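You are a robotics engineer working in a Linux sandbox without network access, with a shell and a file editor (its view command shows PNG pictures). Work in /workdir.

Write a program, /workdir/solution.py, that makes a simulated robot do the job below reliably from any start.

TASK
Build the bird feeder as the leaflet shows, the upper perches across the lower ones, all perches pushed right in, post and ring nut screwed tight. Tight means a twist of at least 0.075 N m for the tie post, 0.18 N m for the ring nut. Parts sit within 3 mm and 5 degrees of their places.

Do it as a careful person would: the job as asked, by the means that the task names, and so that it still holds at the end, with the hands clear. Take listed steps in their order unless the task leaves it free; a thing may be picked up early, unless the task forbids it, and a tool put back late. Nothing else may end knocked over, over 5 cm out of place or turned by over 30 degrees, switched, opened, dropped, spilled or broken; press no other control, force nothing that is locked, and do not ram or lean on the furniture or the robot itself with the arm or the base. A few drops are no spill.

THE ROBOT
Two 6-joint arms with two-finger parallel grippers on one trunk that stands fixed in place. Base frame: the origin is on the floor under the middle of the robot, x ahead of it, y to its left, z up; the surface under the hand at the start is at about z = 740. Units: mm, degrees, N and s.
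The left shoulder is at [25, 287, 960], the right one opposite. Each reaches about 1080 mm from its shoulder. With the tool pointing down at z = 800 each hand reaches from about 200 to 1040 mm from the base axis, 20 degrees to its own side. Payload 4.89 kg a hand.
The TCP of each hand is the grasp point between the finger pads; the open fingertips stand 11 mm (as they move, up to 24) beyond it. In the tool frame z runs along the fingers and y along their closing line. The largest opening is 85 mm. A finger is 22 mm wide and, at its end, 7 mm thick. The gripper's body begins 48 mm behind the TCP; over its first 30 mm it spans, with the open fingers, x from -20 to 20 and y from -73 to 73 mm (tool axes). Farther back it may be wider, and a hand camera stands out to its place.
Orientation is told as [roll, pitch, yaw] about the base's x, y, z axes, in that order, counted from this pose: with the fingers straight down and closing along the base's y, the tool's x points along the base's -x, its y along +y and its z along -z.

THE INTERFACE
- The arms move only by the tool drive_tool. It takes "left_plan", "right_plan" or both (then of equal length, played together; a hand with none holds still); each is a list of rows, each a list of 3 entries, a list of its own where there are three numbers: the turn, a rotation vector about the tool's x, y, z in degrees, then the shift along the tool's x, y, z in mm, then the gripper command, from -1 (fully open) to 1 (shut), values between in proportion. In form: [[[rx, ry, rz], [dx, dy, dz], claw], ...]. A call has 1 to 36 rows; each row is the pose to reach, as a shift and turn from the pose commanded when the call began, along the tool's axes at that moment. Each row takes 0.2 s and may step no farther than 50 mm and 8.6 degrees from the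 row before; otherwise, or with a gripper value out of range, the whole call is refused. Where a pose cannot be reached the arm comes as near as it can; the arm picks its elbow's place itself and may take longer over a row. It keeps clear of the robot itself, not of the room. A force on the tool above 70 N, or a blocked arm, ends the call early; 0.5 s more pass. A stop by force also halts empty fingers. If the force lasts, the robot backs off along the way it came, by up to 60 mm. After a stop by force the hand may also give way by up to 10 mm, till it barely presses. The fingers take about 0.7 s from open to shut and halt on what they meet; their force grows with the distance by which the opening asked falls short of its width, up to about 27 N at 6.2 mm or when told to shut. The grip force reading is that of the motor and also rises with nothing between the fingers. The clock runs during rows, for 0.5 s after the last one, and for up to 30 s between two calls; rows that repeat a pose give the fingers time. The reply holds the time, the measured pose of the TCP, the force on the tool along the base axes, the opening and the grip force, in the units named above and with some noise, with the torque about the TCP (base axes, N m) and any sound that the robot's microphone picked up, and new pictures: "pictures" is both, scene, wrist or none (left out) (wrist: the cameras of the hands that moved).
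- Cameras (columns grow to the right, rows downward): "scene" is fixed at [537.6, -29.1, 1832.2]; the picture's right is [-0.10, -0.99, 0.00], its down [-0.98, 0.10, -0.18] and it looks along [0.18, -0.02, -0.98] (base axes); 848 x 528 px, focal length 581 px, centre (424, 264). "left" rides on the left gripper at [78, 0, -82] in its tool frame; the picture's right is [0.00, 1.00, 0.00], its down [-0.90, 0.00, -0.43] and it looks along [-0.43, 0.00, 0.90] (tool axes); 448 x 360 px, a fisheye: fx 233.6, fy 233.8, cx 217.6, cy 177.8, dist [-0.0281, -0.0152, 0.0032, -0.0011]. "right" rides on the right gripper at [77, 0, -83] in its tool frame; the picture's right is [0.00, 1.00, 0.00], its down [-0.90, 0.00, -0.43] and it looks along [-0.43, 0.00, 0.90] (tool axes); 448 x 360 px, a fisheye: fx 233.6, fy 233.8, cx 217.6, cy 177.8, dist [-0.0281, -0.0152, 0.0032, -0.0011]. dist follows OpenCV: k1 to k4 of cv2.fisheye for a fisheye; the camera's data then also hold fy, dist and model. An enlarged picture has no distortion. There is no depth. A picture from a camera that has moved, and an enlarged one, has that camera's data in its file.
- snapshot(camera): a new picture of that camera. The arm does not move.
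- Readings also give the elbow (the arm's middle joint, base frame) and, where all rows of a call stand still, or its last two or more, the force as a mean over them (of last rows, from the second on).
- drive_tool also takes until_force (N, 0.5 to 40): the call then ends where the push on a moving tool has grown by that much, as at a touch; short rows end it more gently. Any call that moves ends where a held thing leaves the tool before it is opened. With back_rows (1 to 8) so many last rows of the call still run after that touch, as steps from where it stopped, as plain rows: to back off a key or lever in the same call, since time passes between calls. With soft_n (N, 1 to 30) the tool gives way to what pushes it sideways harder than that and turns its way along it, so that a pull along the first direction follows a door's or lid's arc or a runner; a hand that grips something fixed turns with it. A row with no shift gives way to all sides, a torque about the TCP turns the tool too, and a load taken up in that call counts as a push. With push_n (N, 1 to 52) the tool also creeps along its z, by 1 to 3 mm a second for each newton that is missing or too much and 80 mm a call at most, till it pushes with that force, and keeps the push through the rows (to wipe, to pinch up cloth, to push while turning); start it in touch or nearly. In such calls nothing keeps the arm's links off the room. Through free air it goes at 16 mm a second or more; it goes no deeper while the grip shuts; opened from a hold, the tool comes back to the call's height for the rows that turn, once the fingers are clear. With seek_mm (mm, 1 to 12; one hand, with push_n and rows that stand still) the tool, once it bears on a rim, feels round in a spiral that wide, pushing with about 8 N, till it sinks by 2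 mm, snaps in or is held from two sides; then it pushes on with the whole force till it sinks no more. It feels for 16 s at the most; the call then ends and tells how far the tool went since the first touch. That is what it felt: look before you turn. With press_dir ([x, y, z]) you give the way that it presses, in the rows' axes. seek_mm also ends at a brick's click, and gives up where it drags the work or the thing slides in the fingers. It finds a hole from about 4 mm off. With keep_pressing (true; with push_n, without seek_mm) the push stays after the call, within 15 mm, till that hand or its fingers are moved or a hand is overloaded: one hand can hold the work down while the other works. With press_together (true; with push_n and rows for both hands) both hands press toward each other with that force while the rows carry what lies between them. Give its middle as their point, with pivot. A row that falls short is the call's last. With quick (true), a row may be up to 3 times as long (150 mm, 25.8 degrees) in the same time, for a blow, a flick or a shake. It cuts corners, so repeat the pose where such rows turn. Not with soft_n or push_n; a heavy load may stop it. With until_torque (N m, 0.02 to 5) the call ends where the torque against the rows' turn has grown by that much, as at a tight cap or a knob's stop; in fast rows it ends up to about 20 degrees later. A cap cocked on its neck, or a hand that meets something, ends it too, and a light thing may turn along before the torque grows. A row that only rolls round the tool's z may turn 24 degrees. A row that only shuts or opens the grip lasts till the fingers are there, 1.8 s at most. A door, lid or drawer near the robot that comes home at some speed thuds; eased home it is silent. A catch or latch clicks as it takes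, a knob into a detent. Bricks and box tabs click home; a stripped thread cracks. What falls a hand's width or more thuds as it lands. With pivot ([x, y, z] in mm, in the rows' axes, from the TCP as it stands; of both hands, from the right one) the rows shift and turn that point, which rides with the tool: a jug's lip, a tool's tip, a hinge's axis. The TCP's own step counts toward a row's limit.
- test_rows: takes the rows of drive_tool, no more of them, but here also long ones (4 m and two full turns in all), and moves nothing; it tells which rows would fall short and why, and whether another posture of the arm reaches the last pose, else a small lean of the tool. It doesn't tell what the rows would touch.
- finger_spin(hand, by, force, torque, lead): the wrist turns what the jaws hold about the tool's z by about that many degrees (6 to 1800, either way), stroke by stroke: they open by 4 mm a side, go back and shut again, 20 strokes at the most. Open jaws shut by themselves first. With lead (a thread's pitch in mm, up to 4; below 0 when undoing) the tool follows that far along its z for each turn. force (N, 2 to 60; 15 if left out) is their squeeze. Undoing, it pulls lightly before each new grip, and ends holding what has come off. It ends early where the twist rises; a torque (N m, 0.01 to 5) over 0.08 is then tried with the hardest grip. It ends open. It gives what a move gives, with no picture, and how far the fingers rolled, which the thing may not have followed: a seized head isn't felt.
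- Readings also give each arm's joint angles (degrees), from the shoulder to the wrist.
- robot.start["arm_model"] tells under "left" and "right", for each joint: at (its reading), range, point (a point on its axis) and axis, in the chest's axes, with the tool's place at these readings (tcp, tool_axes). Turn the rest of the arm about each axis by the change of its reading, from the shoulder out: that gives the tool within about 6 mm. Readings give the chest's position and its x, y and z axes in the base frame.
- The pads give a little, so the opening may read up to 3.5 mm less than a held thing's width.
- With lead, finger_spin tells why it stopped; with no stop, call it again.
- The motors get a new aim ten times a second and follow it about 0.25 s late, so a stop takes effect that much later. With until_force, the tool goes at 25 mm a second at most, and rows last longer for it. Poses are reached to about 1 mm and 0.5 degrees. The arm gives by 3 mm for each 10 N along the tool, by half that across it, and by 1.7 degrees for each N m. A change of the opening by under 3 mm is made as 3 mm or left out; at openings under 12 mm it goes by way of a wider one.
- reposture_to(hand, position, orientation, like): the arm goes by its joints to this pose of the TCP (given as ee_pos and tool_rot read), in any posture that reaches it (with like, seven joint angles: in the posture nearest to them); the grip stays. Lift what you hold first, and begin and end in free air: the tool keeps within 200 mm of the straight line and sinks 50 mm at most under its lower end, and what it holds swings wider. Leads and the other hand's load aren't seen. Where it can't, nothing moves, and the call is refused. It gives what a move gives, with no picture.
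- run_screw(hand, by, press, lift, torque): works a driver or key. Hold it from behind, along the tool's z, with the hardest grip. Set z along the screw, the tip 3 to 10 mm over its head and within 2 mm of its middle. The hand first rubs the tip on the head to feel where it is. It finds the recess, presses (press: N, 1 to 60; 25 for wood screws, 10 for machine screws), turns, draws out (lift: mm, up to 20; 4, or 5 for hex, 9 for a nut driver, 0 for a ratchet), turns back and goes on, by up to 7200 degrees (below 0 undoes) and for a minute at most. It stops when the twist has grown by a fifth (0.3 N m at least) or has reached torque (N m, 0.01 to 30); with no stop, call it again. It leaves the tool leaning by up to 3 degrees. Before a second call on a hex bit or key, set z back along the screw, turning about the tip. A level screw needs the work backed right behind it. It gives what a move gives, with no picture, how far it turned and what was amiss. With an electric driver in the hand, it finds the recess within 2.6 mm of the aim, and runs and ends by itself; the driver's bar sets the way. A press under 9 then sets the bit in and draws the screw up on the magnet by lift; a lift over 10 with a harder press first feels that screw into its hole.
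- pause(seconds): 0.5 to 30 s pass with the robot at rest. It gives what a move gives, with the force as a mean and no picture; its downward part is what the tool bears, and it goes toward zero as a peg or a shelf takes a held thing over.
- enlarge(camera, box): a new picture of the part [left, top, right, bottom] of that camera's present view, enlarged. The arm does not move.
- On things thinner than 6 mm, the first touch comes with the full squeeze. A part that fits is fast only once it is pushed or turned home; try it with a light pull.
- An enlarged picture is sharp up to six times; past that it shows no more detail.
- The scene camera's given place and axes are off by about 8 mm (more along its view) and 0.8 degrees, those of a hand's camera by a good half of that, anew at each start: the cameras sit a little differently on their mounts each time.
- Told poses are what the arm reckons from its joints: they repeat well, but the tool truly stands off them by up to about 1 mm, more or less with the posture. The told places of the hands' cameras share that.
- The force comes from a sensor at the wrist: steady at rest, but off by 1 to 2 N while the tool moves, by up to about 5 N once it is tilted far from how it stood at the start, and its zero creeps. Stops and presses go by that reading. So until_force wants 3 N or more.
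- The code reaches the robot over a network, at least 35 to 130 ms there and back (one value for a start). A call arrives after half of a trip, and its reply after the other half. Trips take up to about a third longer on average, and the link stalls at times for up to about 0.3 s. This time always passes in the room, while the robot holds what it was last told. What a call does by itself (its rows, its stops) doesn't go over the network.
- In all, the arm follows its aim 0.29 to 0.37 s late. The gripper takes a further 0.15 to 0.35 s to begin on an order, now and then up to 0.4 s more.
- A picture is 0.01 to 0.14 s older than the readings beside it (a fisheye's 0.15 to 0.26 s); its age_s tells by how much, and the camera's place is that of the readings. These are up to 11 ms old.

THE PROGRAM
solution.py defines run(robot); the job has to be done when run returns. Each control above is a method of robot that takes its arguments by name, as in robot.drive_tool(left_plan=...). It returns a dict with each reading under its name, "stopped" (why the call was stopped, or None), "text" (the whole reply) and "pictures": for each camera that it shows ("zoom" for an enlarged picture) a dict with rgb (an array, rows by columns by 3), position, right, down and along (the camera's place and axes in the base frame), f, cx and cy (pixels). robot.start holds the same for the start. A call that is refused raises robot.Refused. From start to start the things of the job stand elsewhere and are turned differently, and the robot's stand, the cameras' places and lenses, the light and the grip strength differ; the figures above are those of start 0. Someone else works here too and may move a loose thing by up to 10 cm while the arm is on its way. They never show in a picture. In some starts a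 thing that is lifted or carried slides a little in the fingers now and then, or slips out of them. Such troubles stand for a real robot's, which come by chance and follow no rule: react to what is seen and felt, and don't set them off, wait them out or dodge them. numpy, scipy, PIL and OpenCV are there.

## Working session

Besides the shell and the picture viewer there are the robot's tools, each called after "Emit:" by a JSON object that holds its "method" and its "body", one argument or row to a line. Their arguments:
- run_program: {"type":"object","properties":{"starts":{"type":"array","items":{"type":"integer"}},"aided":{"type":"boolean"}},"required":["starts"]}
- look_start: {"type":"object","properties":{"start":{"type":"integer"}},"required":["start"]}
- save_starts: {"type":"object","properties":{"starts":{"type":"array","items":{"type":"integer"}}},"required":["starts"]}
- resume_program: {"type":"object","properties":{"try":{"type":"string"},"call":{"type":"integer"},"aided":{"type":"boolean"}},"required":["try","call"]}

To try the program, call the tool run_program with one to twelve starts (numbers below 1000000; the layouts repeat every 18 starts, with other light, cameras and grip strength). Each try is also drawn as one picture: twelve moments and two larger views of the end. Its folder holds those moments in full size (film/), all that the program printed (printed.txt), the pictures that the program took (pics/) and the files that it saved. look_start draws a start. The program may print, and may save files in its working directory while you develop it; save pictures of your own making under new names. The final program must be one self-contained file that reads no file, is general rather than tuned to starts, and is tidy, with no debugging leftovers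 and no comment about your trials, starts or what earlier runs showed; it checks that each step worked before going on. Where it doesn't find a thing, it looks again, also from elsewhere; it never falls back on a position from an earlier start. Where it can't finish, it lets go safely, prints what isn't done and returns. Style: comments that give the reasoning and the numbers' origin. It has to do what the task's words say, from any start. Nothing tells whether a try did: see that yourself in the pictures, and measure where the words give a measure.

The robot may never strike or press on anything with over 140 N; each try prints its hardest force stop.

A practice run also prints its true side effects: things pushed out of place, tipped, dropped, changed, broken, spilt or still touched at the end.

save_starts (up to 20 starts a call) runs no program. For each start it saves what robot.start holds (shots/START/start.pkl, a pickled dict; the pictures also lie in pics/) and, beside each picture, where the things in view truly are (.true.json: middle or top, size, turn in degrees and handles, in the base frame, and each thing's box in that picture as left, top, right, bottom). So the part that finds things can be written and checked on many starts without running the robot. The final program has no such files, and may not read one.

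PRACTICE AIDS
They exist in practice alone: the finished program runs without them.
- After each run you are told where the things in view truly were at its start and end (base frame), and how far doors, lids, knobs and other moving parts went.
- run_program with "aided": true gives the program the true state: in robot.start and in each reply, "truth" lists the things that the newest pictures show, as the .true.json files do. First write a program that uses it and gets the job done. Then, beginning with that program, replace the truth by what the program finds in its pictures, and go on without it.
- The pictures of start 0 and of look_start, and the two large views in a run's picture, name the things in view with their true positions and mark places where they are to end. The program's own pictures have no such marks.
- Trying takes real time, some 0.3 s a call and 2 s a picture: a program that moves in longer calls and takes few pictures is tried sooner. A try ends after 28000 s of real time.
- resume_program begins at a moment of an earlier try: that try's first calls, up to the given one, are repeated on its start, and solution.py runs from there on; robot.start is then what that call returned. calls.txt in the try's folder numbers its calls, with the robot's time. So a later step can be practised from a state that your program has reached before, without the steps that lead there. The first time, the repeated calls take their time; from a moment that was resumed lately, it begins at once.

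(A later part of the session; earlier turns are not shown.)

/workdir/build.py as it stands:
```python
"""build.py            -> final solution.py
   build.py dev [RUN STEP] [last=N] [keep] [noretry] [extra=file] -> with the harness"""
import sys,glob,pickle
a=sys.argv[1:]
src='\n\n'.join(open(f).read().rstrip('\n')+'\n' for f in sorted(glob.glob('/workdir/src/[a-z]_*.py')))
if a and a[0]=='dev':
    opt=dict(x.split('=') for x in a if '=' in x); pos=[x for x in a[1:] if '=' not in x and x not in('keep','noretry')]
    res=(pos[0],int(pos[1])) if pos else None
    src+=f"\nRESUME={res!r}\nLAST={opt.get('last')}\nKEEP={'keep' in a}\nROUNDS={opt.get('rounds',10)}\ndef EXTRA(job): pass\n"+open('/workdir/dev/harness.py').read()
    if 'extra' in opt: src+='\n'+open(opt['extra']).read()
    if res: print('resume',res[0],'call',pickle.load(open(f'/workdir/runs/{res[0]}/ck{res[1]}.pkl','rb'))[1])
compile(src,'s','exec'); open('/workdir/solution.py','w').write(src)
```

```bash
                if left < seat:
                    return
                if left > gate - 3:
                    break
        raise Trouble(f"the {arm.load.kind.name} does not go home")

    def build_in(self, arm, home):
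        thing = arm.load
        thing.home = home
        self.let_go(arm)

    def put_on(self, kind, homes, host, entry, gate, arms, seat=1.2):
        """Lowers a part onto the feeder. entry, gate: heights over home where it passes the post's tip, and meets its host."""
        brought = self.bring(kind, homes, Z, entry + 15, arms)
        if not brought:
            return None
        arm, home = brought
        self.look_at_dish(arm)
        try:
            if entry > gate:
                post = self.built(POST)[0]
                arm.move(self.aim(arm, home, Z * (entry + 5)))
                self.look_at_feeder(arm, post, 1.5, apply(post.pose, Z * 215), 30)
                arm.move(self.aim(arm, home, Z * (entry + 4)))
                if arm.feel(self.aim(arm, home, Z * (gate + 5)), 5, 5) > 2:
                    arm.seek(-Z, 3, 8)
                    if arm.feel(self.aim(arm, home, Z * (gate + 5)), 5, 5) > 2:
                        raise Trouble(f"the {kind.name} caught on the post")
                self.look_at_load(arm)
            self.push_in(arm, home, Z, gate, seat, (8,) if kind in TORQUE else (8, 20, 35), lambda: self.look_at_feeder(arm, host, 1.5))
        except Trouble:
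            self.withdraw(arm, home, Z, entry + 15)
            raise
        self.build_in(arm, home)
        return arm

    def withdraw(self, arm, home, out, clear):
        """Takes the load out again the way it came; if it is stuck, it is left for the check to judge."""
        if not arm.is_empty:
            way = self.dish.pose[:3, :3] @ out * (clear - self.short_of(arm.load, home, out))
            if arm.feel(shift(way) @ arm.tool, 12, 5) > 5:
                self.build_in(arm, home)

    def check(self, arm, thing, out):
        """Looks at a part that was let go; returns how far it stands out. One that sits amiss counts as loose again."""
        shape = thing.kind.shape
        for looks in range(3):
            if looks or arm is None:
                self.free_feeder()
                arm = arm or self.nearer_arm(thing.middle)
                views = self.views_of(arm, thing.middle, 190)
                if not len(views):
                    raise Trouble(f"the {thing.kind.name} cannot be viewed")
                self.travel(arm, views[np.abs(farness(views, arm.tool) - 1.5).argmin()])
            self.look_at_dish(arm)
            # The post's height shows only at its upper end.
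            spot = apply(thing.pose, Z * 205) if thing.kind is POST else thing.middle
            picture = arm.picture(spot, min(shape.radius, 70) + 12)
            frame = pose(self.dish.pose[:3, :3], spot)
            fit = self.refit(picture, thing, [.6, .6, .6, .5, .5, .5], frame, [arm])
            along = self.refit(picture, thing, np.r_[.6 + 3 * np.abs(out), .5, .5, .5], frame, [arm])
            amiss = self.refit(picture, thing, [3, 3, 5, 5, 5, 5], frame, [arm])
            _log("   check", thing.kind.name, [(round(f.score, 2), six(inv(frame) @ f.pose @ inv(thing.pose) @ frame)) for f in (fit, along, amiss)])
            if amiss.score > max(fit.score, along.score, LIKELY) + .08 and not near_alike(thing.kind, amiss.pose, thing.pose, 2.5, 4):
                thing.home, thing.pose = None, amiss.pose
                raise Trouble(f"the {thing.kind.name} sits askew")
            best = along if along.score > fit.score + .02 else fit
            if best.score > LIKELY - .05:
                return self.short_of(Thing(thing.kind, best.pose), thing.home, out)
        self.forget(thing)
        raise Trouble(f"the {thing.kind.name} is not in its place")

    def unchecked(self, kind):
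        return next((thing for thing in self.built(kind) if not thing.done), None)

    def fit(self, kind, *how):
        """Puts a part on, as put_on does, and makes sure that it has gone right down."""
        arm = None if self.unchecked(kind) else self.put_on(kind, *how)
        thing = self.unchecked(kind)
        if thing:
            high = self.check(arm, thing, Z)
            if high > 2:
                thing.home, thing.pose = None, shift(Z * high) @ thing.pose
                raise Trouble(f"the {kind.name} stands {high:.0f} mm high")
            thing.done = True

    def screw_on(self, kind, home, host, gate, seat, handles):
        """Sets a part on its thread and spins it tight, while the left hand keeps the feeder from turning along."""
        arm, at, grasp = self.right, self.dish.pose @ home, SPIN_GRASP[kind]
        sweep = [arm_cloud(RIGHT, at @ turn(Z * a) @ grasp[0][0], grasp[1][0] + OPEN)[::3] for a in range(0, 360, 30)]
        self.steady(handles, sweep + [apply(at, kind.shape.skin)])
        if not self.unchecked(kind) and not self.put_on(kind, [home], host, gate, gate, [arm], seat):
            return
        thing = self.unchecked(kind)
        self.set_feeder(self.dish.pose)
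        # The wrist starts in the middle of its range, to have room for long strokes.
        self.hold_feeder(arm, thing, grasp, cost=lambda tools: np.abs(joints_for(arm.side, tools)[:, 5]) / 30)
        for _ in range(5):
            reply = arm.read(self.robot.finger_spin(hand=arm.name, by=1800, force=20, torque=TORQUE[kind], lead=1))
            if reply["stopped"]:
                break
        self.let_go(arm)
        self.free_feeder()
        high = self.check(arm, thing, Z)
        if high > 2 or "torque asked for" not in (reply["stopped"] or ""):
            raise Trouble(f"the {kind.name} is not tight yet")
        thing.done = True

    # -- the leaflet's steps

    def set_dish(self):
        """Step 1. The dish goes to bare table, square to the robot, as near to both arms as there is room for."""
        table = self.table
        points = np.vstack([thing.cloud for thing in self.things if thing is not self.dish])
        grid = block(table.xs, table.ys, (0,))[:, :2].reshape(len(table.xs), -1, 2)
        own = np.abs(apply(inv(self.dish.pose), np.insert(grid, 2, TABLE, axis=2))[..., :2]).max(2) < 80
        bare = (table.bare | own) & (grid[..., 0] > table.front + 5)
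        free = cv2.distanceTransform(bare.astype(np.uint8), cv2.DIST_L2, 5) * 4
        apart = cKDTree(points[::5, :2]).query(grid, distance_upper_bound=160)[0]
        reach = np.maximum(*(norm(grid - PAN[:2] * [1, side], axis=2) for side in (LEFT, RIGHT)))
        # Its corners sweep a circle of 95 mm when it is turned; parts that are left beside it need room for a finger.
        cost = reach + 8 * np.maximum(105 - np.minimum(free, apart), 0) + 1.5 * np.maximum(140 - apart, 0)
        cost += .1 * norm(grid - self.dish.pose[:2, 3], axis=2)
        place = grid[np.unravel_index(cost.argmin(), cost.shape)]
        passed = cKDTree(np.linspace(self.dish.pose[:2, 3], place, 20)).query(points[:, :2])[0] < 100
        lift = points[passed, 2].max(initial=TRAY) + 5 - TABLE
        self.move_feeder(self.dish, grasps_of(DISH), place, round(six(self.dish.pose)[5] / 90) * 90, lift)
        self.dish.done = True

    def fit_post(self):
        """Step 2. The stud stands 12 mm high, and its thread takes the post for the last 4 of them."""
        self.screw_on(POST, shift(Z * 16), self.dish, 12, 7, [self.dish])

    def fit_collar(self, storey):
        """Steps 3 and 7."""
        if storey == 0:
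            homes, host = [shift(Z * 18) @ turn(Z * a) for a in (0, 90)], self.dish
        else:
            host = self.built(COLLAR)[0]
            homes = [shift(Z * 88) @ host.home @ turn(Z * 90)]
        self.fit(COLLAR, homes, host, POST_TOP - homes[0][2, 3], 8, self.arms)

    def open_side(self, kind, storey, side):
        """Turns a slotted wall that still lacks a part of this kind to an arm; returns its collar and its axes (x outward)."""
        collar = self.built(COLLAR)[storey]
        walls = [collar.home @ S for S in COLLAR.alike]
        taken = [thing.home[:3, 3] for thing in self.built(kind) if thing.done]
        walls = [W for W in walls if all(norm(place - apply(W, [45, 0, 30])) > 35 for place in taken)]
        wall = max(walls, key=lambda W: side * (self.dish.pose @ W)[1, 0])
        self.face(wall[:3, 0], side)
        return collar, wall

    def fit_port(self, storey):
        """Steps 4 and 8."""
        collar, wall = self.open_side(PORT, storey, LEFT)
        self.fit(PORT, [wall @ shift([33.17, 0, 41.55])], collar, 28, 28, [self.left])

    def fit_perch(self, storey):
        """Steps 5 and 9. The left hand holds the collar against the push."""
        collar, wall = self.open_side(PERCH, storey, RIGHT)
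        arm, out, home = self.right, wall[:3, 0], wall @ shift([48.7, 0, 18])
        self.steady([collar], height=TABLE + home[2, 3])
        if not self.unchecked(PERCH):
            brought = self.bring(PERCH, [home], out, 30, [arm])
            if not brought:
                return
            home = brought[1]
            try:
                self.push_in(arm, home, out, 17, 11, (6,), lambda: self.look_at_feeder(arm, self.dish, 1.5))
            except Trouble:
                self.withdraw(arm, home, out, 30)
                raise
            for d in (8, 6, 4, 2, 0, -2, -4, -6, -8):
                arm.drive([self.aim(arm, home, out * d)] * 3)
                _log("   perch", d, round(self.short_of(arm.load, home, out), 1), arm.force)
            self.build_in(arm, home)
        perch = self.unchecked(PERCH)
        self.free_feeder()
        high = self.check(arm, perch, out)
        perch.done = True

    def fit_tube(self, storey):
        """Steps 6 and 10."""
        host = self.built(COLLAR)[storey]
        home = shift(Z * 56) @ host.home
        self.fit(TUBE, [home], host, POST_TOP - home[2, 3], 8, self.arms)

    def fit_roof(self):
        """Step 11."""
        self.fit(ROOF, [shift(Z * 195)], self.built(COLLAR)[1], POST_TOP - 195, 7, self.arms[::-1])

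    def fit_washer(self):
        """Step 12."""
        self.fit(WASHER, [shift(Z * 231)], self.built(ROOF)[0], POST_TOP - 231, POST_TOP - 231, self.arms[::-1])

    def fit_nut(self):
        """Step 13."""
        self.screw_on(NUT, shift(Z * 240), self.built(ROOF)[0], 10, 8, self.built(COLLAR) + self.built(TUBE))

    def steps_left(self):
        """(name, action) of the steps that are still to do, in the leaflet's order."""
        steps = [(DISH, self.set_dish), (POST, self.fit_post)]
        for storey in (0, 1):
            steps += [(kind, partial(action, storey)) for kind, action in (
                (COLLAR, self.fit_collar), (PORT, self.fit_port), (PORT, self.fit_port),
                (PERCH, self.fit_perch), (PERCH, self.fit_perch), (TUBE, self.fit_tube))]
        steps += [(ROOF, self.fit_roof), (WASHER, self.fit_washer), (NUT, self.fit_nut)]
        left = [] if self.calibrated else [("first look", self.first_look)]
        for k, (kind, action) in enumerate(steps):
            number = sum(earlier is kind for earlier, _ in steps[:k + 1])
            if sum(thing.done for thing in self.built(kind)) < number:
                left.append((kind.name + (f" {number}" if kind.count > 1 else ""), action))
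        return left

    def recover(self, troubles):
        """After trouble: frees the hands as far as need be, and looks over the table again."""
        for arm in self.arms:
            if arm.load and arm.read(self.robot.pause(seconds=1)) and arm.is_empty:
                self.forget(arm.load)
                self.let_go(arm)
        self.free_feeder()
        for arm in self.arms:
            if arm.load:
                # Left in the hand it would be carried off the table, and a new grip may be a better one.
                self.lay(arm, arm.side)
        if self.calibrated:
            self.survey()

    def finish(self):
        """Leaves the hands empty and clear of the work."""
        self.free_feeder()
        for arm in self.arms:
            if arm.load:
                arm.feel(shift(Z * (TABLE - arm.load.lowest)) @ arm.tool, 4, 5)
                self.let_go(arm)
        if self.table:
            for arm in self.arms:
                self.travel(arm, parking(arm))

    def work(self, rounds=10):
        """Does the next step; tells whether it got done in so many rounds."""
        name, troubled = self.steps_left()[0][0], False
        for _ in range(rounds):
            try:
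                if troubled:
                    self.recover(troubled)
                troubled = False
                self.steps_left()[0][1]()
            except (Trouble, self.robot.Refused) as trouble:
                print(f"{name}: {trouble}")
                troubled = True
            if name not in dict(self.steps_left()):
                return True
        return False
EOF
python3 - <<'EOF'
s=open('/workdir/dev/harness.py').read()
a=s.index("    t0 = _tm.time()\n    for k, (name, step)")
s=s[:a]+'''    t0 = _tm.time()
    # checkpoints of older versions
    for t in job.things: t.__dict__.setdefault('done', t.home is not None)
    for k, v in dict(calibrated=True, missed=[], shunned=[]).items(): job.__dict__.setdefault(k, v)
    while True:
        left = job.steps_left(); k = 18 - len(left)
        _pk.dump((k, _ROBOT.n, _flat(job, {})), open(f'ck{k}.pkl', 'wb'))
        _log(f'=== {k} {left[0][0] if left else "end"} call {_ROBOT.n} sim {_ROBOT.t:.0f}s real {_tm.time()-t0:.0f}s')
        if not left or k >= (LAST or 99):
            EXTRA(job)
            if not left: job.finish()
            break
        try:
            if not job.work(ROUNDS): print('GAVE UP', k, left[0][0]); break
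        except Exception:
            _log(_tb.format_exc()); print('FAILED', k, left[0][0], _tb.format_exc()[-400:]); break
    _log('mounts', [six(a.mount).round(2).tolist() for a in job.arms])
_print = print
def print(*a, **k):
    _print(*a, **k)
    if not k: _log('!!!', *a)
'''
s=s.replace("def _log(*a): print(*a, file=_LOG)","def _log(*a): _print(*a, file=_LOG)")
s=s.replace("extra = [l for l in r['text']","extra = [l.split('; the commanded')[0] for l in r['text']")
open('/workdir/dev/harness.py','w').write(s)
s=open('/workdir/build.py').read()
s=s.replace("""RETRY={'noretry' not in a}""","""ROUNDS={opt.get('rounds',10)}""")
open('/workdir/build.py','w').write(s)
s=open('/workdir/dev/mock.py').read()
s=s.replace("""{**s.rep,"stopped":"x","text":""}""","""{**s.rep,"stopped":"torque asked for","text":""}""")
s=s.replace("    def look_at_part(s,*a): pass","        s.calibrated=True\n    def check(s,*a): s.set_feeder(s.dish.pose); return 0\n    def scout(s,kind): raise Trouble('missing')\n    def look_at_part(s,*a): pass")
s=s.replace("""    for name,step in j.steps():
        costs=[]; t0""","""    for _ in range(26):
        if not j.steps_left(): break
        name,step=j.steps_left()[0]
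        costs=[]; t0""").replace("name.split()[-1][:3]","name[:3]")
s=s.replace("        g=(1-c)*42.5","        if kw.get('until_force') and s.job:\n            a=s.job.left if sd==1 else s.job.right\n            if a.load and a.load.home is None:\n                low=apply(T@a.hold,a.load.kind.shape.corners)[:,2].min()\n                if low<746: T=shift(Z*(746-low))@T\n        g=(1-c)*42.5").replace("j=M(r); j.n=n;","j=M(r); j.n=n; r.job=j;")
open('/workdir/dev/mock.py','w').write(s)
EOF
sed -i 's/self.tube//' src/h_job.py; python3 build.py dev 015_start0 7 keep rounds=2
```

```text
resume 015_start0 call 196
```

```bash
cd /workdir/dev && (OMP_NUM_THREADS=1 timeout 560 python3 mock.py 0 1 2 3 > m1.txt 2>&1 & OMP_NUM_THREADS=1 timeout 560 python3 mock.py 9 10 16 > m2.txt 2>&1; wait); cat m1.txt m2.txt
```

```text
0 [688. -72.] disL2/2@0 posR2/6@30>30 colL3/0@45>45 porL4/1@15>15 porL8/1@15>15 perR7/4@16>15 perR7/4@16>15 tubL3/0@45>45 colL2/0@30>30 porL8/3@30>60 porL6/1@15>15 perR7/3@16>15 perR7/3@16>15 tubL2/0@45>45 rooR4/0@4>15 wasR11/4@1>0 rinR10/8@19>75 calls 338 rows 3131 out 0 46s
1 [728.  16.] disL2/2@0 posR2/6@31>30 colL2/0@45>45 porL4/1@14>15 porL4/1@15>15 perR7/3@16>15 perR7/3@16>15 tubL2/0@45>45 colL2/0@30>30 porL4/1@16>15 porL4/1@1>0 porL4/1@0>0 porL4/1@0>0 porL4/1@0>0 porL4/1@0>0 porL4/1@0>0 porL4/1@0>0 porL4/1@0>0 porL4/1@0>0 porL4/1@0>0 porL4/1@0>0 porL4/1@0>0 porL4/1@0>0 porL4/1@0>0 porL4/1@0>0 calls 334 rows 2941 out 0 78s
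2 [688.   0.] disR2/2@0 posR2/6@30>30 colL3/0@30>30 porL4/1@15>15 porL4/1@15>15 perR7/3@15>15 perR7/3@15>15 tubL3/0@30>30 colL2/0@45>45 porL4/1@15>15 porL4/1@15>15 perR7/3@15>15 perR7/3@15>15 tubL2/0@45>45 rooR3/0@1>0 wasR11/4@0>0 rinR5/8@1>0 calls 349 rows 3081 out 0 34s
3 [684.   0.] disL2/2@0 posR2/6@31>30 colL2/0@33>45 porL4/1@16>15 porL4/1@15>15 perR7/3@16>15 perR7/3@15>15 tubL2/0@45>45 colL2/0@46>45 porL5/1@15>15 porL10/8@51>30 porL10/8@0>0 porL5/1@30>60 porL4/1@15>15 perR7/3@16>15 perR7/3@15>15 tube 2: no tube can be taken calls 318 rows 2889 out 0 38s
9 [788. -32.] disL2/2@0 posR2/6@31>30 colL2/0@33>45 porL5/1@15>15 porL5/1@15>15 porL6/1@15>15 porL6/1@15>15 porL6/1@15>15 porL6/1@15>15 porL6/1@15>15 porL6/1@15>15 porL6/1@15>15 porL6/1@15>15 porL6/1@15>15 porL6/1@15>15 porL6/1@15>15 porL6/1@15>15 porL6/1@15>15 porL6/1@15>15 porL6/1@15>15 porL6/1@15>15 porL6/1@15>15 porL6/1@15>15 porL6/1@15>15 porL6/1@15>15 calls 241 rows 2186 out 0 185s
10 [ 732. -152.] disR2/2@0 posR2/6@30>30 colL2/0@46>45 porL4/1@15>15 porL5/1@15>15 perR7/3@16>15 perR7/3@16>15 tubL2/0@45>45 colL2/0@45>45 porL5/2@30>30 porL10/8@0>0 porL10/8@0>0 porL10/8@0>0 porL10/8@0>0 porL10/8@0>0 porL10/8@0>0 porL10/8@0>0 porL10/8@0>0 porL10/8@0>0 porL10/8@0>0 porL10/8@0>0 porL10/8@0>0 porL10/8@0>0 porL10/8@0>0 porL10/8@0>0 calls 337 rows 3248 out 0 86s
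16 [688.   8.] disL2/2@0 posR2/6@30>30 colL3/0@30>30 porL4/1@15>15 porL4/1@15>15 perR7/3@19>15 perR7/3@19>15 tubL2/0@45>45 colL2/0@45>45 porL6/4@0>0 porL6/1@19>15 porL4/1@0>0 porL4/1@0>0 porL4/1@0>0 porL4/1@0>0 porL4/1@0>0 porL4/1@0>0 porL4/1@0>0 porL4/1@0>0 porL4/1@0>0 porL4/1@0>0 porL4/1@0>0 porL4/1@0>0 porL4/1@0>0 porL4/1@0>0 calls 338 rows 3033 out 0 88s
```

```bash
cd /workdir && ls src && python3 build.py dev 015_start0 7 keep rounds=2
```

```text
a_geom.py
b_parts.py
c_vision.py
d_arm.py
e_plan.py
f_bench.py
g_hands.py
h_job.py
resume 015_start0 call 196
```

Emit:
{"method": "resume_program", "body": {
  "try": "015_start0",
  "call": 196,
  "aided": true
}}

```text
start 0: the program ran to its end; ended at 1216 s after 334 calls; force stops 0; side effects: none; picture: runs/016_start0/film.png
truly, at the start (base frame, mm): seed dish middle [792.0, 3.0, 754.0], turned -99.0 degrees; port collar middle [874.0, 362.0, 781.0], turned 66.0 degrees; feeding port middle [783.0, 351.0, 763.0], turned 136.0 degrees; perch middle [661.0, -253.0, 762.0], turned -85.0 degrees; feeding port middle [680.0, 87.0, 754.0], turned 24.0 degrees; perch middle [703.0, -249.0, 762.0], turned -85.0 degrees; seed tube middle [772.0, 281.0, 769.0], turned 72.0 degrees; port collar middle [881.0, 211.0, 781.0], turned -30.0 degrees; feeding port middle [700.0, 375.0, 763.0], turned 79.0 degrees; perch middle [745.0, -245.0, 762.0], turned -85.0 degrees; feeding port middle [715.0, 118.0, 752.0], turned 38.0 degrees; perch middle [787.0, -241.0, 762.0], turned -85.0 degrees; seed tube middle [754.0, 194.0, 769.0], turned -92.0 degrees; feeder roof middle [940.0, -343.0, 765.0], turned 176.0 degrees; rain washer middle [766.0, -360.0, 753.0], turned -103.0 degrees; tie post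 middle [776.0, -402.0, 866.0], turned -85.0 degrees
truly, at the end (base frame, mm): seed dish middle [695.0, -55.0, 754.0], turned 2.0 degrees; port collar middle [694.0, -55.0, 878.0], turned -89.0 degrees; feeding port middle [661.0, -55.0, 800.0], turned -178.0 degrees; perch middle [645.0, -56.0, 775.0], turned -177.0 degrees; feeding port middle [695.0, -88.0, 888.0], turned -89.0 degrees; perch middle [694.0, -5.0, 863.0], turned 90.0 degrees; seed tube middle [694.0, -55.0, 834.0], turned -178.0 degrees; port collar middle [694.0, -54.0, 790.0], turned 2.0 degrees; feeding port middle [728.0, -53.0, 800.0], turned 2.0 degrees; perch middle [744.0, -52.0, 775.0], turned 3.0 degrees; feeding port middle [693.0, -22.0, 888.0], turned 91.0 degrees; perch middle [696.0, -104.0, 863.0], turned -88.0 degrees; seed tube middle [695.0, -55.0, 922.0], turned -88.0 degrees; feeder roof middle [695.0, -55.0, 953.0], turned -178.0 degrees; rain washer middle [766.0, -360.0, 753.0], turned -103.0 degrees; tie post middle [695.0, -55.0, 873.0], turned 111.0 degrees
collar 2: the collar slipped out of the left hand
roof: the roof caught on the post
roof: the right arm was stopped on its way (fell short)
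GAVE UP 15 roof
```

```bash
cd /workdir && W=230 ./lg 016 7 14 | grep -E "^===|!!!|left |check|perch -?[0-9]|seek|STOP: [^t]|STOP: th[^e]|STOP: the [^f]|sound" | sed -E 's/np.float64//g; s/array//g'
```

```text
=== 7 perch 2 call 196 sim 0s real
 #216 fit perch 0.61 n158 at [745.2 -246. 763.3] moved [-0.5 -2.3 2.4 -1.7 -0.2 -0.5] vs truth [0.2 -1. 1.3]
 #216 fit perch 0.57 n158 at [745.1 -244.9 761.9] moved [0. -0.2 0.1 -0. -0. 0. ] vs truth [0.1 0.1 -0.1]
 #222 fit perch 0.37 n136 at [692.6 -145.2 776.8] moved [-0.3 -0.3 -0.2 0.1 0.3 0.2] vs truth [-0.4 -0.2 0.8]
 #222 fit perch 0.38 n137 at [692.6 -145.6 777.1] moved [-0.1 -0.3 -0.7 0.3 0.5 0.1] vs truth [-0.4 -0.6 1.1]
 left -0.9 6
 perch 8 8.1 [0.5 0.8 -1.1]
 perch 6 6.1 [0.3 -0.2 -0.8]
 perch 4 4.2 [2. -0.7 -1.6]
 perch 2 1.3 [0.3 -0.1 -1.2]
 perch 0 0.5 [1.4 0.2 -0.3]
 perch -2 -1.3 [0.2 -3.1 -0.2]
 perch -4 -2.7 [1.6 -7.8 -1.2]
 perch -6 -4.2 [1.1 -12.3 0.1]
 perch -8 -6.3 [3. -16.9 -0.9]
 #240 fit perch 0.49 n104 at [692.4 -113.5 775.9] moved [-0.1 -0.3 0.1 -0. 0. 0.6] vs truth [0.4 0.5 0.9]
 #240 fit perch 0.50 n106 at [692.4 -115.3 775.9] moved [-1.9 -0.3 0.1 -0. 0. 0.6] vs truth [0.4 -1.3 0.9]
 #240 fit perch 0.56 n103 at [692.3 -115.2 777.3] moved [-1.8 -0.2 1.5 0. -3.7 0.9] vs truth [0.3 -1.2 2.3]
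 check perch [(0.49, ([-0.1, -0.3, 0.1, -0. , 0. , 0.6])), (0.5, ([-1.9, -0.3, 0.1, -0. , 0. , 0.6])), (0.56, ([-1.8, -0.2, 1.5, 0. , -3.7, 0.9]))]
=== 8 tube 1 call 240 sim 630s real
 left 0.0 8
 check tube [(0.36, ([-0.4, 0.2, 0.2, 0.2, 0.1, -0. ])), (0.36, ([-0.4, 0.2, 0.3, 0.2, 0.1, -0. ])), (0.36, ([-0.4, 0.3, 0.3, 0.2, 0.1, -0.1]))]
=== 9 collar 2 call 263 sim 677s real
 #270 696s l 19 p[849.1 211.2 925.5] r[0. -29. 46.] F[-3.5 0.2 -0.4] g4.5 STOP: the held thing left the tool
!!! collar 2: the collar slipped out of the left hand
 #290 fit perch 0.68 n170 at [787.8 -241.5 759. ] moved [0. -0. -0. -0. 0. -0.] vs truth [0.8 -0.5 -3. ]
 #290 fit perch 0.66 n170 at [703.7 -248.8 761.3] moved [0.5 -1.1 0.1 0.3 0. 0. ] vs truth [0.7 0.2 -0.7]
 left -0.2 8
 check collar [(0.57, ([-0.2, -0.1, -0.3, -0.1, -0. , -0.1])), (0.57, ([-0.2, -0.1, -0.3, -0.1, -0.1, -0.1])), (0.57, ([-0.2, -0.1, -0.3, -0.1, -0.1, -0.1]))]
=== 10 port 3 call 312 sim 753s real
 left 0.0 8
 check port [(0.65, ([0.2, -0.9, 0.1, 0.6, 0. , -0.2])), (0.65, ([0.2, -0.9, 0.1, 0.6, 0. , -0.2])), (0.65, ([0.2, -1.1, 0.1, 0.7, 0. , -0.3]))]
=== 11 port 4 call 342 sim 827s real
 left 0.3 8
 check port [(0.67, ([0.6, 0.6, 0.9, -0.7, 0. , -0.1])), (0.68, ([0.6, 0.7, 1. , -0.7, 0. , -0.1])), (0.69, ([0.6, 0.7, 1.1, -1.1, -0. , -0.1]))]
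=== 12 perch 3 call 371 sim 897s real
 #379 fit perch 0.62 n158 at [703.3 -249.9 763.6] moved [-0.4 -1.2 2.3 -2.1 -0.1 -0.3] vs truth [0.3 -0.9 1.6]
 #379 fit perch 0.57 n158 at [703.1 -248.6 762. ] moved [0. -0.3 0.1 0. 0. 0. ] vs truth [0.1 0.4 -0. ]
 #385 fit perch 0.34 n152 at [695.8 -143.8 863.8] moved [-0.2 -0.4 -0.2 0.1 0.1 0. ] vs truth [-0.2 0.2 -0.2]
 #385 fit perch 0.35 n152 at [695.8 -144.6 864.4] moved [0.3 -0.4 -1. 0.4 0.6 -0. ] vs truth [-0.2 -0.6 0.4]
 left -1.0 6
 perch 8 7.7 [0.2 0.6 -0.9]
 perch 6 6.0 [0.3 0.2 -0.5]
 perch 4 4.5 [-0.5 -0.2 -0.8]
 perch 2 1.8 [0.1 0.1 -0.4]
 perch 0 0.0 [0.7 -0.5 -0.5]
 perch -2 -1.4 [1.3 -2.8 -0.5]
 perch -4 -2.1 [-0.5 -6.3 -0.2]
 perch -6 -4.1 [0. -11.7 0.8]
 perch -8 -6.5 [1.9 -17. 0.8]
 #403 fit perch 0.46 n105 at [694.3 -108.6 863.8] moved [-0. 0. -0.1 0. -0. -0.2] vs truth [-0.7 0.4 0.8]
 #403 fit perch 0.54 n107 at [694.3 -110.4 863.8] moved [-0. -1.7 -0.1 0. -0. -0.2] vs truth [-0.7 -1.4 0.8]
 #403 fit perch 0.56 n107 at [694.3 -110.1 863.2] moved [-0. -1.4 -0.7 -0.1 -0. -0.2] vs truth [-0.7 -1.1 0.2]
 check perch [(0.46, ([-0. , 0. , -0.1, 0. , -0. , -0.2])), (0.54, ([-0. , -1.7, -0.1, 0. , -0. , -0.2])), (0.56, ([-0. , -1.4, -0.7, -0.1, -0. , -0.2]))]
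=== 13 perch 4 call 403 sim 954s real
 #423 fit perch 0.63 n158 at [786.8 -242. 763.5] moved [-1. -0.4 4.5 -1.9 -0.2 -0.3] vs truth [-0.2 -1. 1.5]
 #423 fit perch 0.56 n158 at [786.6 -240.6 762. ] moved [-0. -0.2 0.1 0. 0. 0. ] vs truth [-0.4 0.4 -0. ]
 #429 fit perch 0.38 n137 at [695.6 -137.3 864.5] moved [0.2 -0. 0.1 0. 0.3 0. ] vs truth [-0.4 -0.3 0.5]
 #429 fit perch 0.39 n139 at [695.6 -137.8 864.9] moved [0.5 -0. -0.5 0.1 0.6 0.1] vs truth [-0.4 -0.8 0.9]
 left -0.7 6
 perch 8 7.3 [2.3 1.2 -2. ]
 perch 6 6.5 [2.1 -0.7 -0.3]
 perch 4 3.6 [2.7 -1.4 -1.4]
 perch 2 1.8 [0.8 -0.1 -1.4]
 perch 0 0.9 [2.7 -1.5 -1.7]
 perch -2 -1.1 [1.9 -3.5 -1.5]
 perch -4 -2.5 [1.6 -8.3 0.6]
 perch -6 -4.2 [2.5 -12.8 0.3]
 perch -8 -6.3 [3.5 -17.6 0.2]
 #447 fit perch 0.45 n105 at [694.6 -102.3 863.8] moved [-0.7 0. -0.1 0. 0. 0.4] vs truth [-0.4 0.7 0.8]
 #447 fit perch 0.54 n107 at [694.6 -104. 863.8] moved [-0.7 1.7 -0.1 0. 0. 0.4] vs truth [-0.4 -1. 0.8]
 #447 fit perch 0.55 n108 at [694.6 -103.8 863.2] moved [-0.7 1.5 -0.8 0.6 0. 0.4] vs truth [-0.4 -0.8 0.2]
 check perch [(0.45, ([-0.7, 0. , -0.1, 0. , 0. , 0.4])), (0.54, ([-0.7, 1.7, -0.1, 0. , 0. , 0.4])), (0.55, ([-0.7, 1.5, -0.8, 0.6, 0. , 0.4]))]
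=== 14 tube 2 call 447 sim 1048s real
 left 0.1 8
 check tube [(0.36, ([-0.6, 0.3, 0.2, 0. , -0.1, -0.2])), (0.36, ([-0.6, 0.3, 0.2, 0. , -0.1, -0.2])), (0.36, ([-0.7, 0.3, 0.1, 0. , -0.1, -0.2]))]
```

```bash
cd /workdir && W=250 ./lg 016 15 | tail -32
```

```text
 plan L None
 plan R 3.3 z[0. -0. -1.] x[-1. -0.1 -0. ] z[0. 0. -1.] x[-1. -0. -0.]
 #511 1183s r 22 p[943.6 -488.7 853.8] r[-0. -0. 4.] F[-0.1 -0.9 -0.4] g39.2
 #512 fit roof 0.59 n506 at [944. -487.5 759.4] moved [-0.5 0.9 1.7 0.2 0.1 0.1] vs truth [-0. 0.5 1.4]
 #512 fit roof 0.50 n506 at [944.2 -487.6 758.4] moved [-0.3 -0.2 0.4 -0.2 -0.2 -0. ] vs truth [0.2 0.4 0.4]
 plan R 3.3 z[0. 0. -1.] x[-1. -0.1 -0. ] z[0. 0. -1.] x[-1. -0. -0.]
 #513 1184s r 2 p[943.7 -487.6 855.3] r[-0. -0. 4.] F[-0.3 -0.5 -0.8] g39.2
 #514 1188s r 15 {'until_force': 5} p[943.9 -486.8 791.2] r[0. -0. 4.] F[-0.3 0. -0.4] g39.2
 #515 1189s r 1 p[943.8 -486.7 790.9] r[0. 0. 4.] F[-0.5 0.2 -0.1] g28.0
 #516 1192s r 9 p[943.9 -486.8 836.1] r[0. 0. 4.] F[0. -0.2 -1.8] g28.0
 plan R 0.0 z[-0. 0. -1.] x[-1. -0. 0.]
 #517 1198s r 24 p[692.3 -55.3 1054.5] r[0. 0. 1.] F[0.4 -0.2 -1.6] g28.0
 #518 fit roof 0.41 n389 at [692.3 -54.9 1022.8] moved [0.1 1. 0.2 -0.6 0. 0.2] vs truth [-0.7 0.1 1.8]
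 #518 fit roof 0.42 n386 at [692.3 -54.8 1022.7] moved [0.1 1. 0.3 -0.7 -0. 0.2] vs truth [-0.7 0.2 1.7]
 #519 fit dish 0.54 n275 at [694.8 -54.4 753.7] moved [-0.2 0.3 -0.3 -0. -0.1 0.3] vs truth [-0.2 0.6 -0.3]
 #520 1199s r 2 p[695.1 -54.4 1044.4] r[-0. 0. 2.] F[0.5 -0.5 -1.4] g28.0
 #521 fit post 0.00 n0 at [694.7 -54.4 872.7] moved [0. 0. 0. 0. 0. 0.] vs truth [-0.3 0.6 -0.3]
 #522 1201s r 2 p[695.2 -54.6 1042.8] r[-1. 0. 2.] F[-0.2 0. -1.4] g28.0
 #523 1204s r 12 {'until_force': 5} p[693.7 -54.2 996.8] r[-0. 0. 1.] F[-0.2 -0.3 -1.4] g28.0
 #524 fit roof 0.42 n384 at [693.6 -54.1 965.3] moved [0.1 1. 0. -0.6 0.1 0.2] vs truth [-0.4 -0.1 1.3]
 #524 fit roof 0.45 n378 at [693.5 -53.7 965.2] moved [0.1 0.4 -0.1 0.4 -0.1 0. ] vs truth [-0.5 0.3 1.2]
 #525 fit collar 0.00 n0 at [694.7 -54.4 877.7] moved [-0. -0. 0. 0. 0. 0.] vs truth [0.7 0.6 -0.3]
 #526 1206s r 2 p[695. -54.3 994.2] r[-0. 0. 2.] F[-0.3 -0.5 -1.3] g28.0
 #527 1208s r 13 {'until_force': 8} p[695.1 -54.2 986. ] r[-1. 0. 2.] F[0.1 -0.4 1. ] g28.0 STOP: the force on the tool changed by as much as was asked
 left 1.8 8
 #528 1211s r 10 {'until_force': 20} p[694.9 -54.4 982.7] r[-0. -0. 2.] F[0. -1.4 15.4] g28.0
 left -1.5 20
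 #529 1214s r 1 p[694.9 -54.5 982.7] r[-0. -0. 2.] F[0.2 0. -0.2] g39.5
 #530 1216s r 9 p[694.4 -53.5 1038.5] r[-0. 0. 2.] F[0. -0.6 -0.7] g39.5
!!! roof: the right arm was stopped on its way (fell short)
!!! GAVE UP 15 roof
mounts [[-8.51, -3.23, -1.1, 0.39, -0.46, 0.02], [0.61, -0.27, -3.56, 0.24, -0.12, 0.08]]
```

View /workdir/runs/016_start0/film.png

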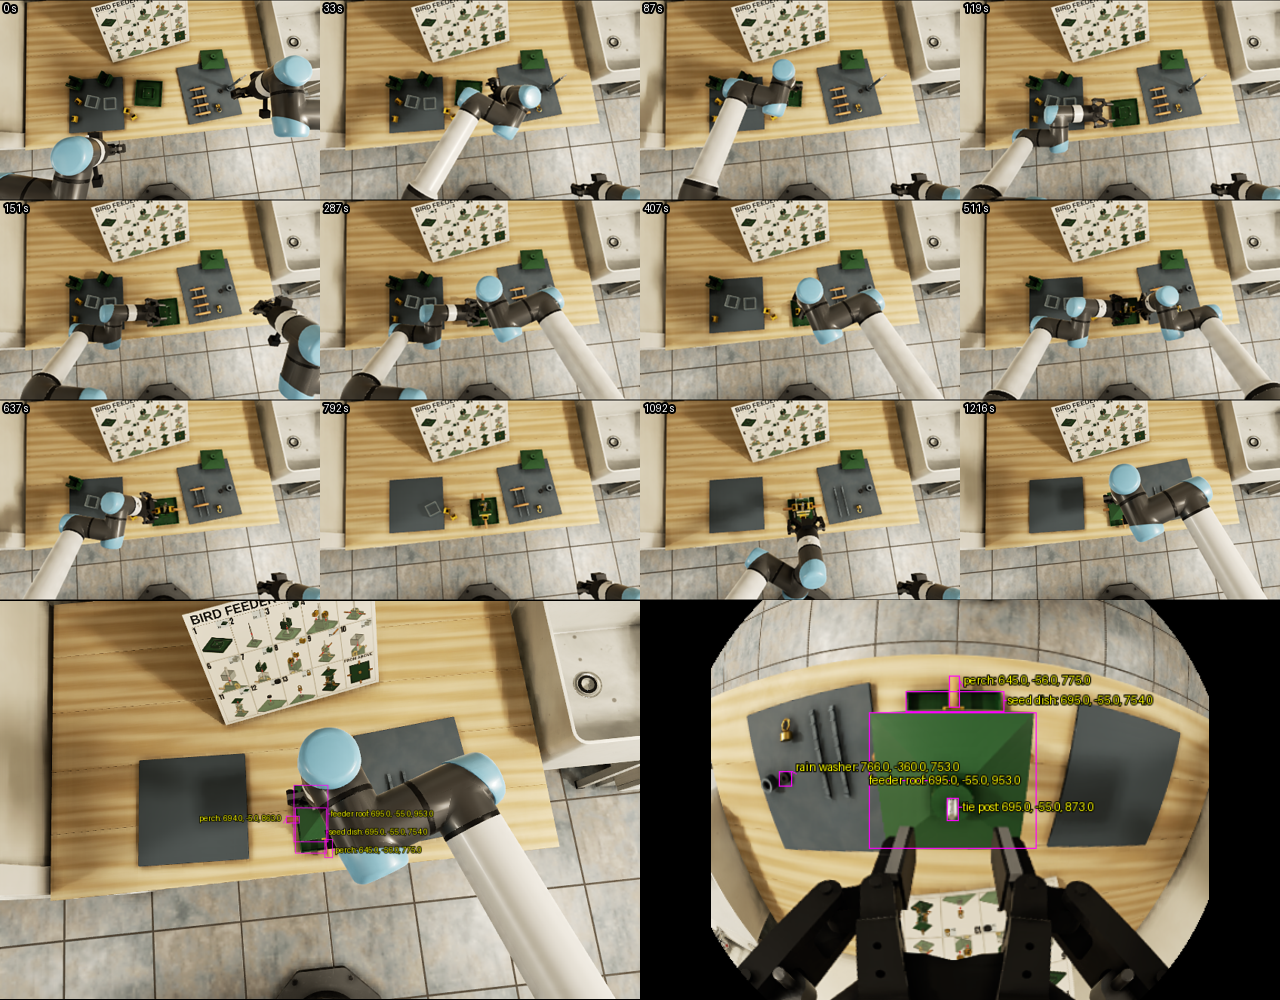

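```bash
cd /workdir && W=250 ./lg 016 15 | head -36 | grep -v "plan\|recog" | cut -c1-200; cd runs/016_start0/fits; ls | grep -E "roof|post" | tr '\n' ' '
```

```text
=== 15 roof call 469 sim 1092s real
 #470 1100s l 25 p[349. 398.7 979. ] r[0. -0. 0.] F[0.8 -0.3 -0.9] g66.9
 #471 1105s r 21 p[947.3 -339.6 859.7] r[-2. -3. -3.] F[-0.3 -0.7 0. ] g22.4
 #472 1107s r 1 p[947.3 -339.8 859.8] r[-2. -3. -3.] F[-0.3 -0.9 0.1] g38.4
 #473 fit roof 0.50 n558 at [939.7 -341.4 766.8] moved [-1. 1.6 2.3 0.1 0.3 -0.1] vs truth [-0.3 1.6 1.8]
 #474 1108s r 2 p[946.7 -338.6 863. ] r[-2. -3. -3.] F[-0.4 -0.7 -0.8] g38.4
 #475 1112s r 16 {'until_force': 5} p[949.2 -340.7 797.8] r[-2. -3. -3.] F[-0.4 -0.5 0.1] g38.4
 #476 1113s r 1 p[949.2 -340.7 797.9] r[-2. -3. -3.] F[0.1 -0.2 0.1] g28.0
 #477 1116s r 9 p[950.1 -340.9 842.9] r[-2. -3. -3.] F[0.3 -0.5 -2.1] g28.0
 #478 1121s r 22 p[698.1 -53.3 1055.2] r[-0. -15. 0.] F[-0.6 -0.8 -1.6] g28.0
 #479 fit roof 0.41 n416 at [695.4 -52.6 1022.6] moved [-0. 0.9 0.2 -0.2 -0. -0. ] vs truth [-0.6 0.4 1.6]
 #479 fit roof 0.42 n415 at [695.4 -52.5 1022.5] moved [-0. 1. 0.3 -0.1 -0.1 0. ] vs truth [-0.6 0.5 1.5]
 #480 fit dish 0.54 n395 at [694.4 -53.7 753.6] moved [-0.3 1.1 -0.3 -0. 0. -0.2] vs truth [0.4 0.3 -0.4]
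 #481 1123s r 2 p[697.1 -54.1 1045.6] r[-0. -15. -0.] F[-0.7 -1.7 -2. ] g28.0
 #482 fit post 0.00 n0 at [694.6 -53.7 872.6] moved [0. 0. -0. 0. 0. 0.] vs truth [0.6 0.3 -0.4]
 #483 1125s r 2 p[698.2 -54.2 1043.9] r[-0. -15. -0.] F[-0.7 -1.3 -1.9] g28.0
 #484 1127s r 12 {'until_force': 5} p[697.1 -54.3 1017. ] r[-0. -15. 0.] F[-1.1 -1.6 -2.2] g28.0 STOP: the force on the tool changed by as much as was asked
 #485 1146s r 2 {'push_n': 8, 'seek_mm': 3, 'press_dir': [0.263873049965373, 0.0050503877563724715, 0.9645441965433634]} p[695.8 -54.9 985.1] r[-0. -16. 2.] F[1.8 0.8 5.7] g28.0 the right tool went si
 #486 1148s r 5 {'until_force': 5} p[696.1 -55.2 992.8] r[-1. -15. -1.] F[-0.3 -1. -2.5] g28.0
 #487 1152s r 15 {'until_force': 12} p[696.1 -55.8 1055.8] r[-1. -15. -1.] F[0. -1.2 -2.4] g28.0
!!! roof: the roof caught on the post
 #488 1154s r pause {'seconds': 1} p[696.1 -55.8 1055.7] r[-1. -15. -1.] F[-0.2 -1. -2.2] g28.0
 #489 1160s r 24 p[945. -488.9 833.7] r[-0. -15. -0.] F[-0.7 -1. -2.1] g28.0
 #490 1164s r 25 {'until_force': 4} p[946.2 -488.1 792.2] r[-0. -15. -0.] F[-0.2 -1.8 -0.4] g28.0 STOP: the force on the tool changed by as much as was asked
 #491 1166s r 1 p[946.2 -488.1 792.2] r[-0. -15. -0.] F[-0.9 -1.6 0.1] g39.2
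 #492 1168s r 9 p[929.7 -487.4 855.3] r[-0. -15. -0.] F[-0.5 -1.1 -0.6] g39.2
 #493 1173s r 20 p[348.5 -401.9 978.8] r[0. -0. 0.] F[0.2 -0.3 -0.6] g39.2
 #494 1174s r 2 p[350.7 -399.9 979.5] r[0. 0. 0.] F[0.2 -0.1 -0.3] g39.2
 #510 fit feeder 0.43 n889 at [694.6 -55. 864.8] moved [0.6 -1. 0.2 0.1 -0.2 1.7] vs truth [-0.4 0. -8.2]
 #510 fit leaflet 0.83 n191 at [1091.8 -19.8 875.8] moved [-0. -0. 0.1 0. -0. 0. ]
0253_post.jpg 0253_post.pkl 0302_post.jpg 0302_post.pkl 0459_post.jpg 0459_post.pkl 0473_roof.jpg 0473_roof.pkl 0479_roof.jpg 0479_roof.pkl 0482_post.jpg 0482_post.pkl 0512_roof.jpg 0512_roof.pkl 0518_roof.jpg 0518_roof.pkl 0521_post.jpg 0521_post.pkl 0524_roof.jpg 0524_roof.pkl 
```

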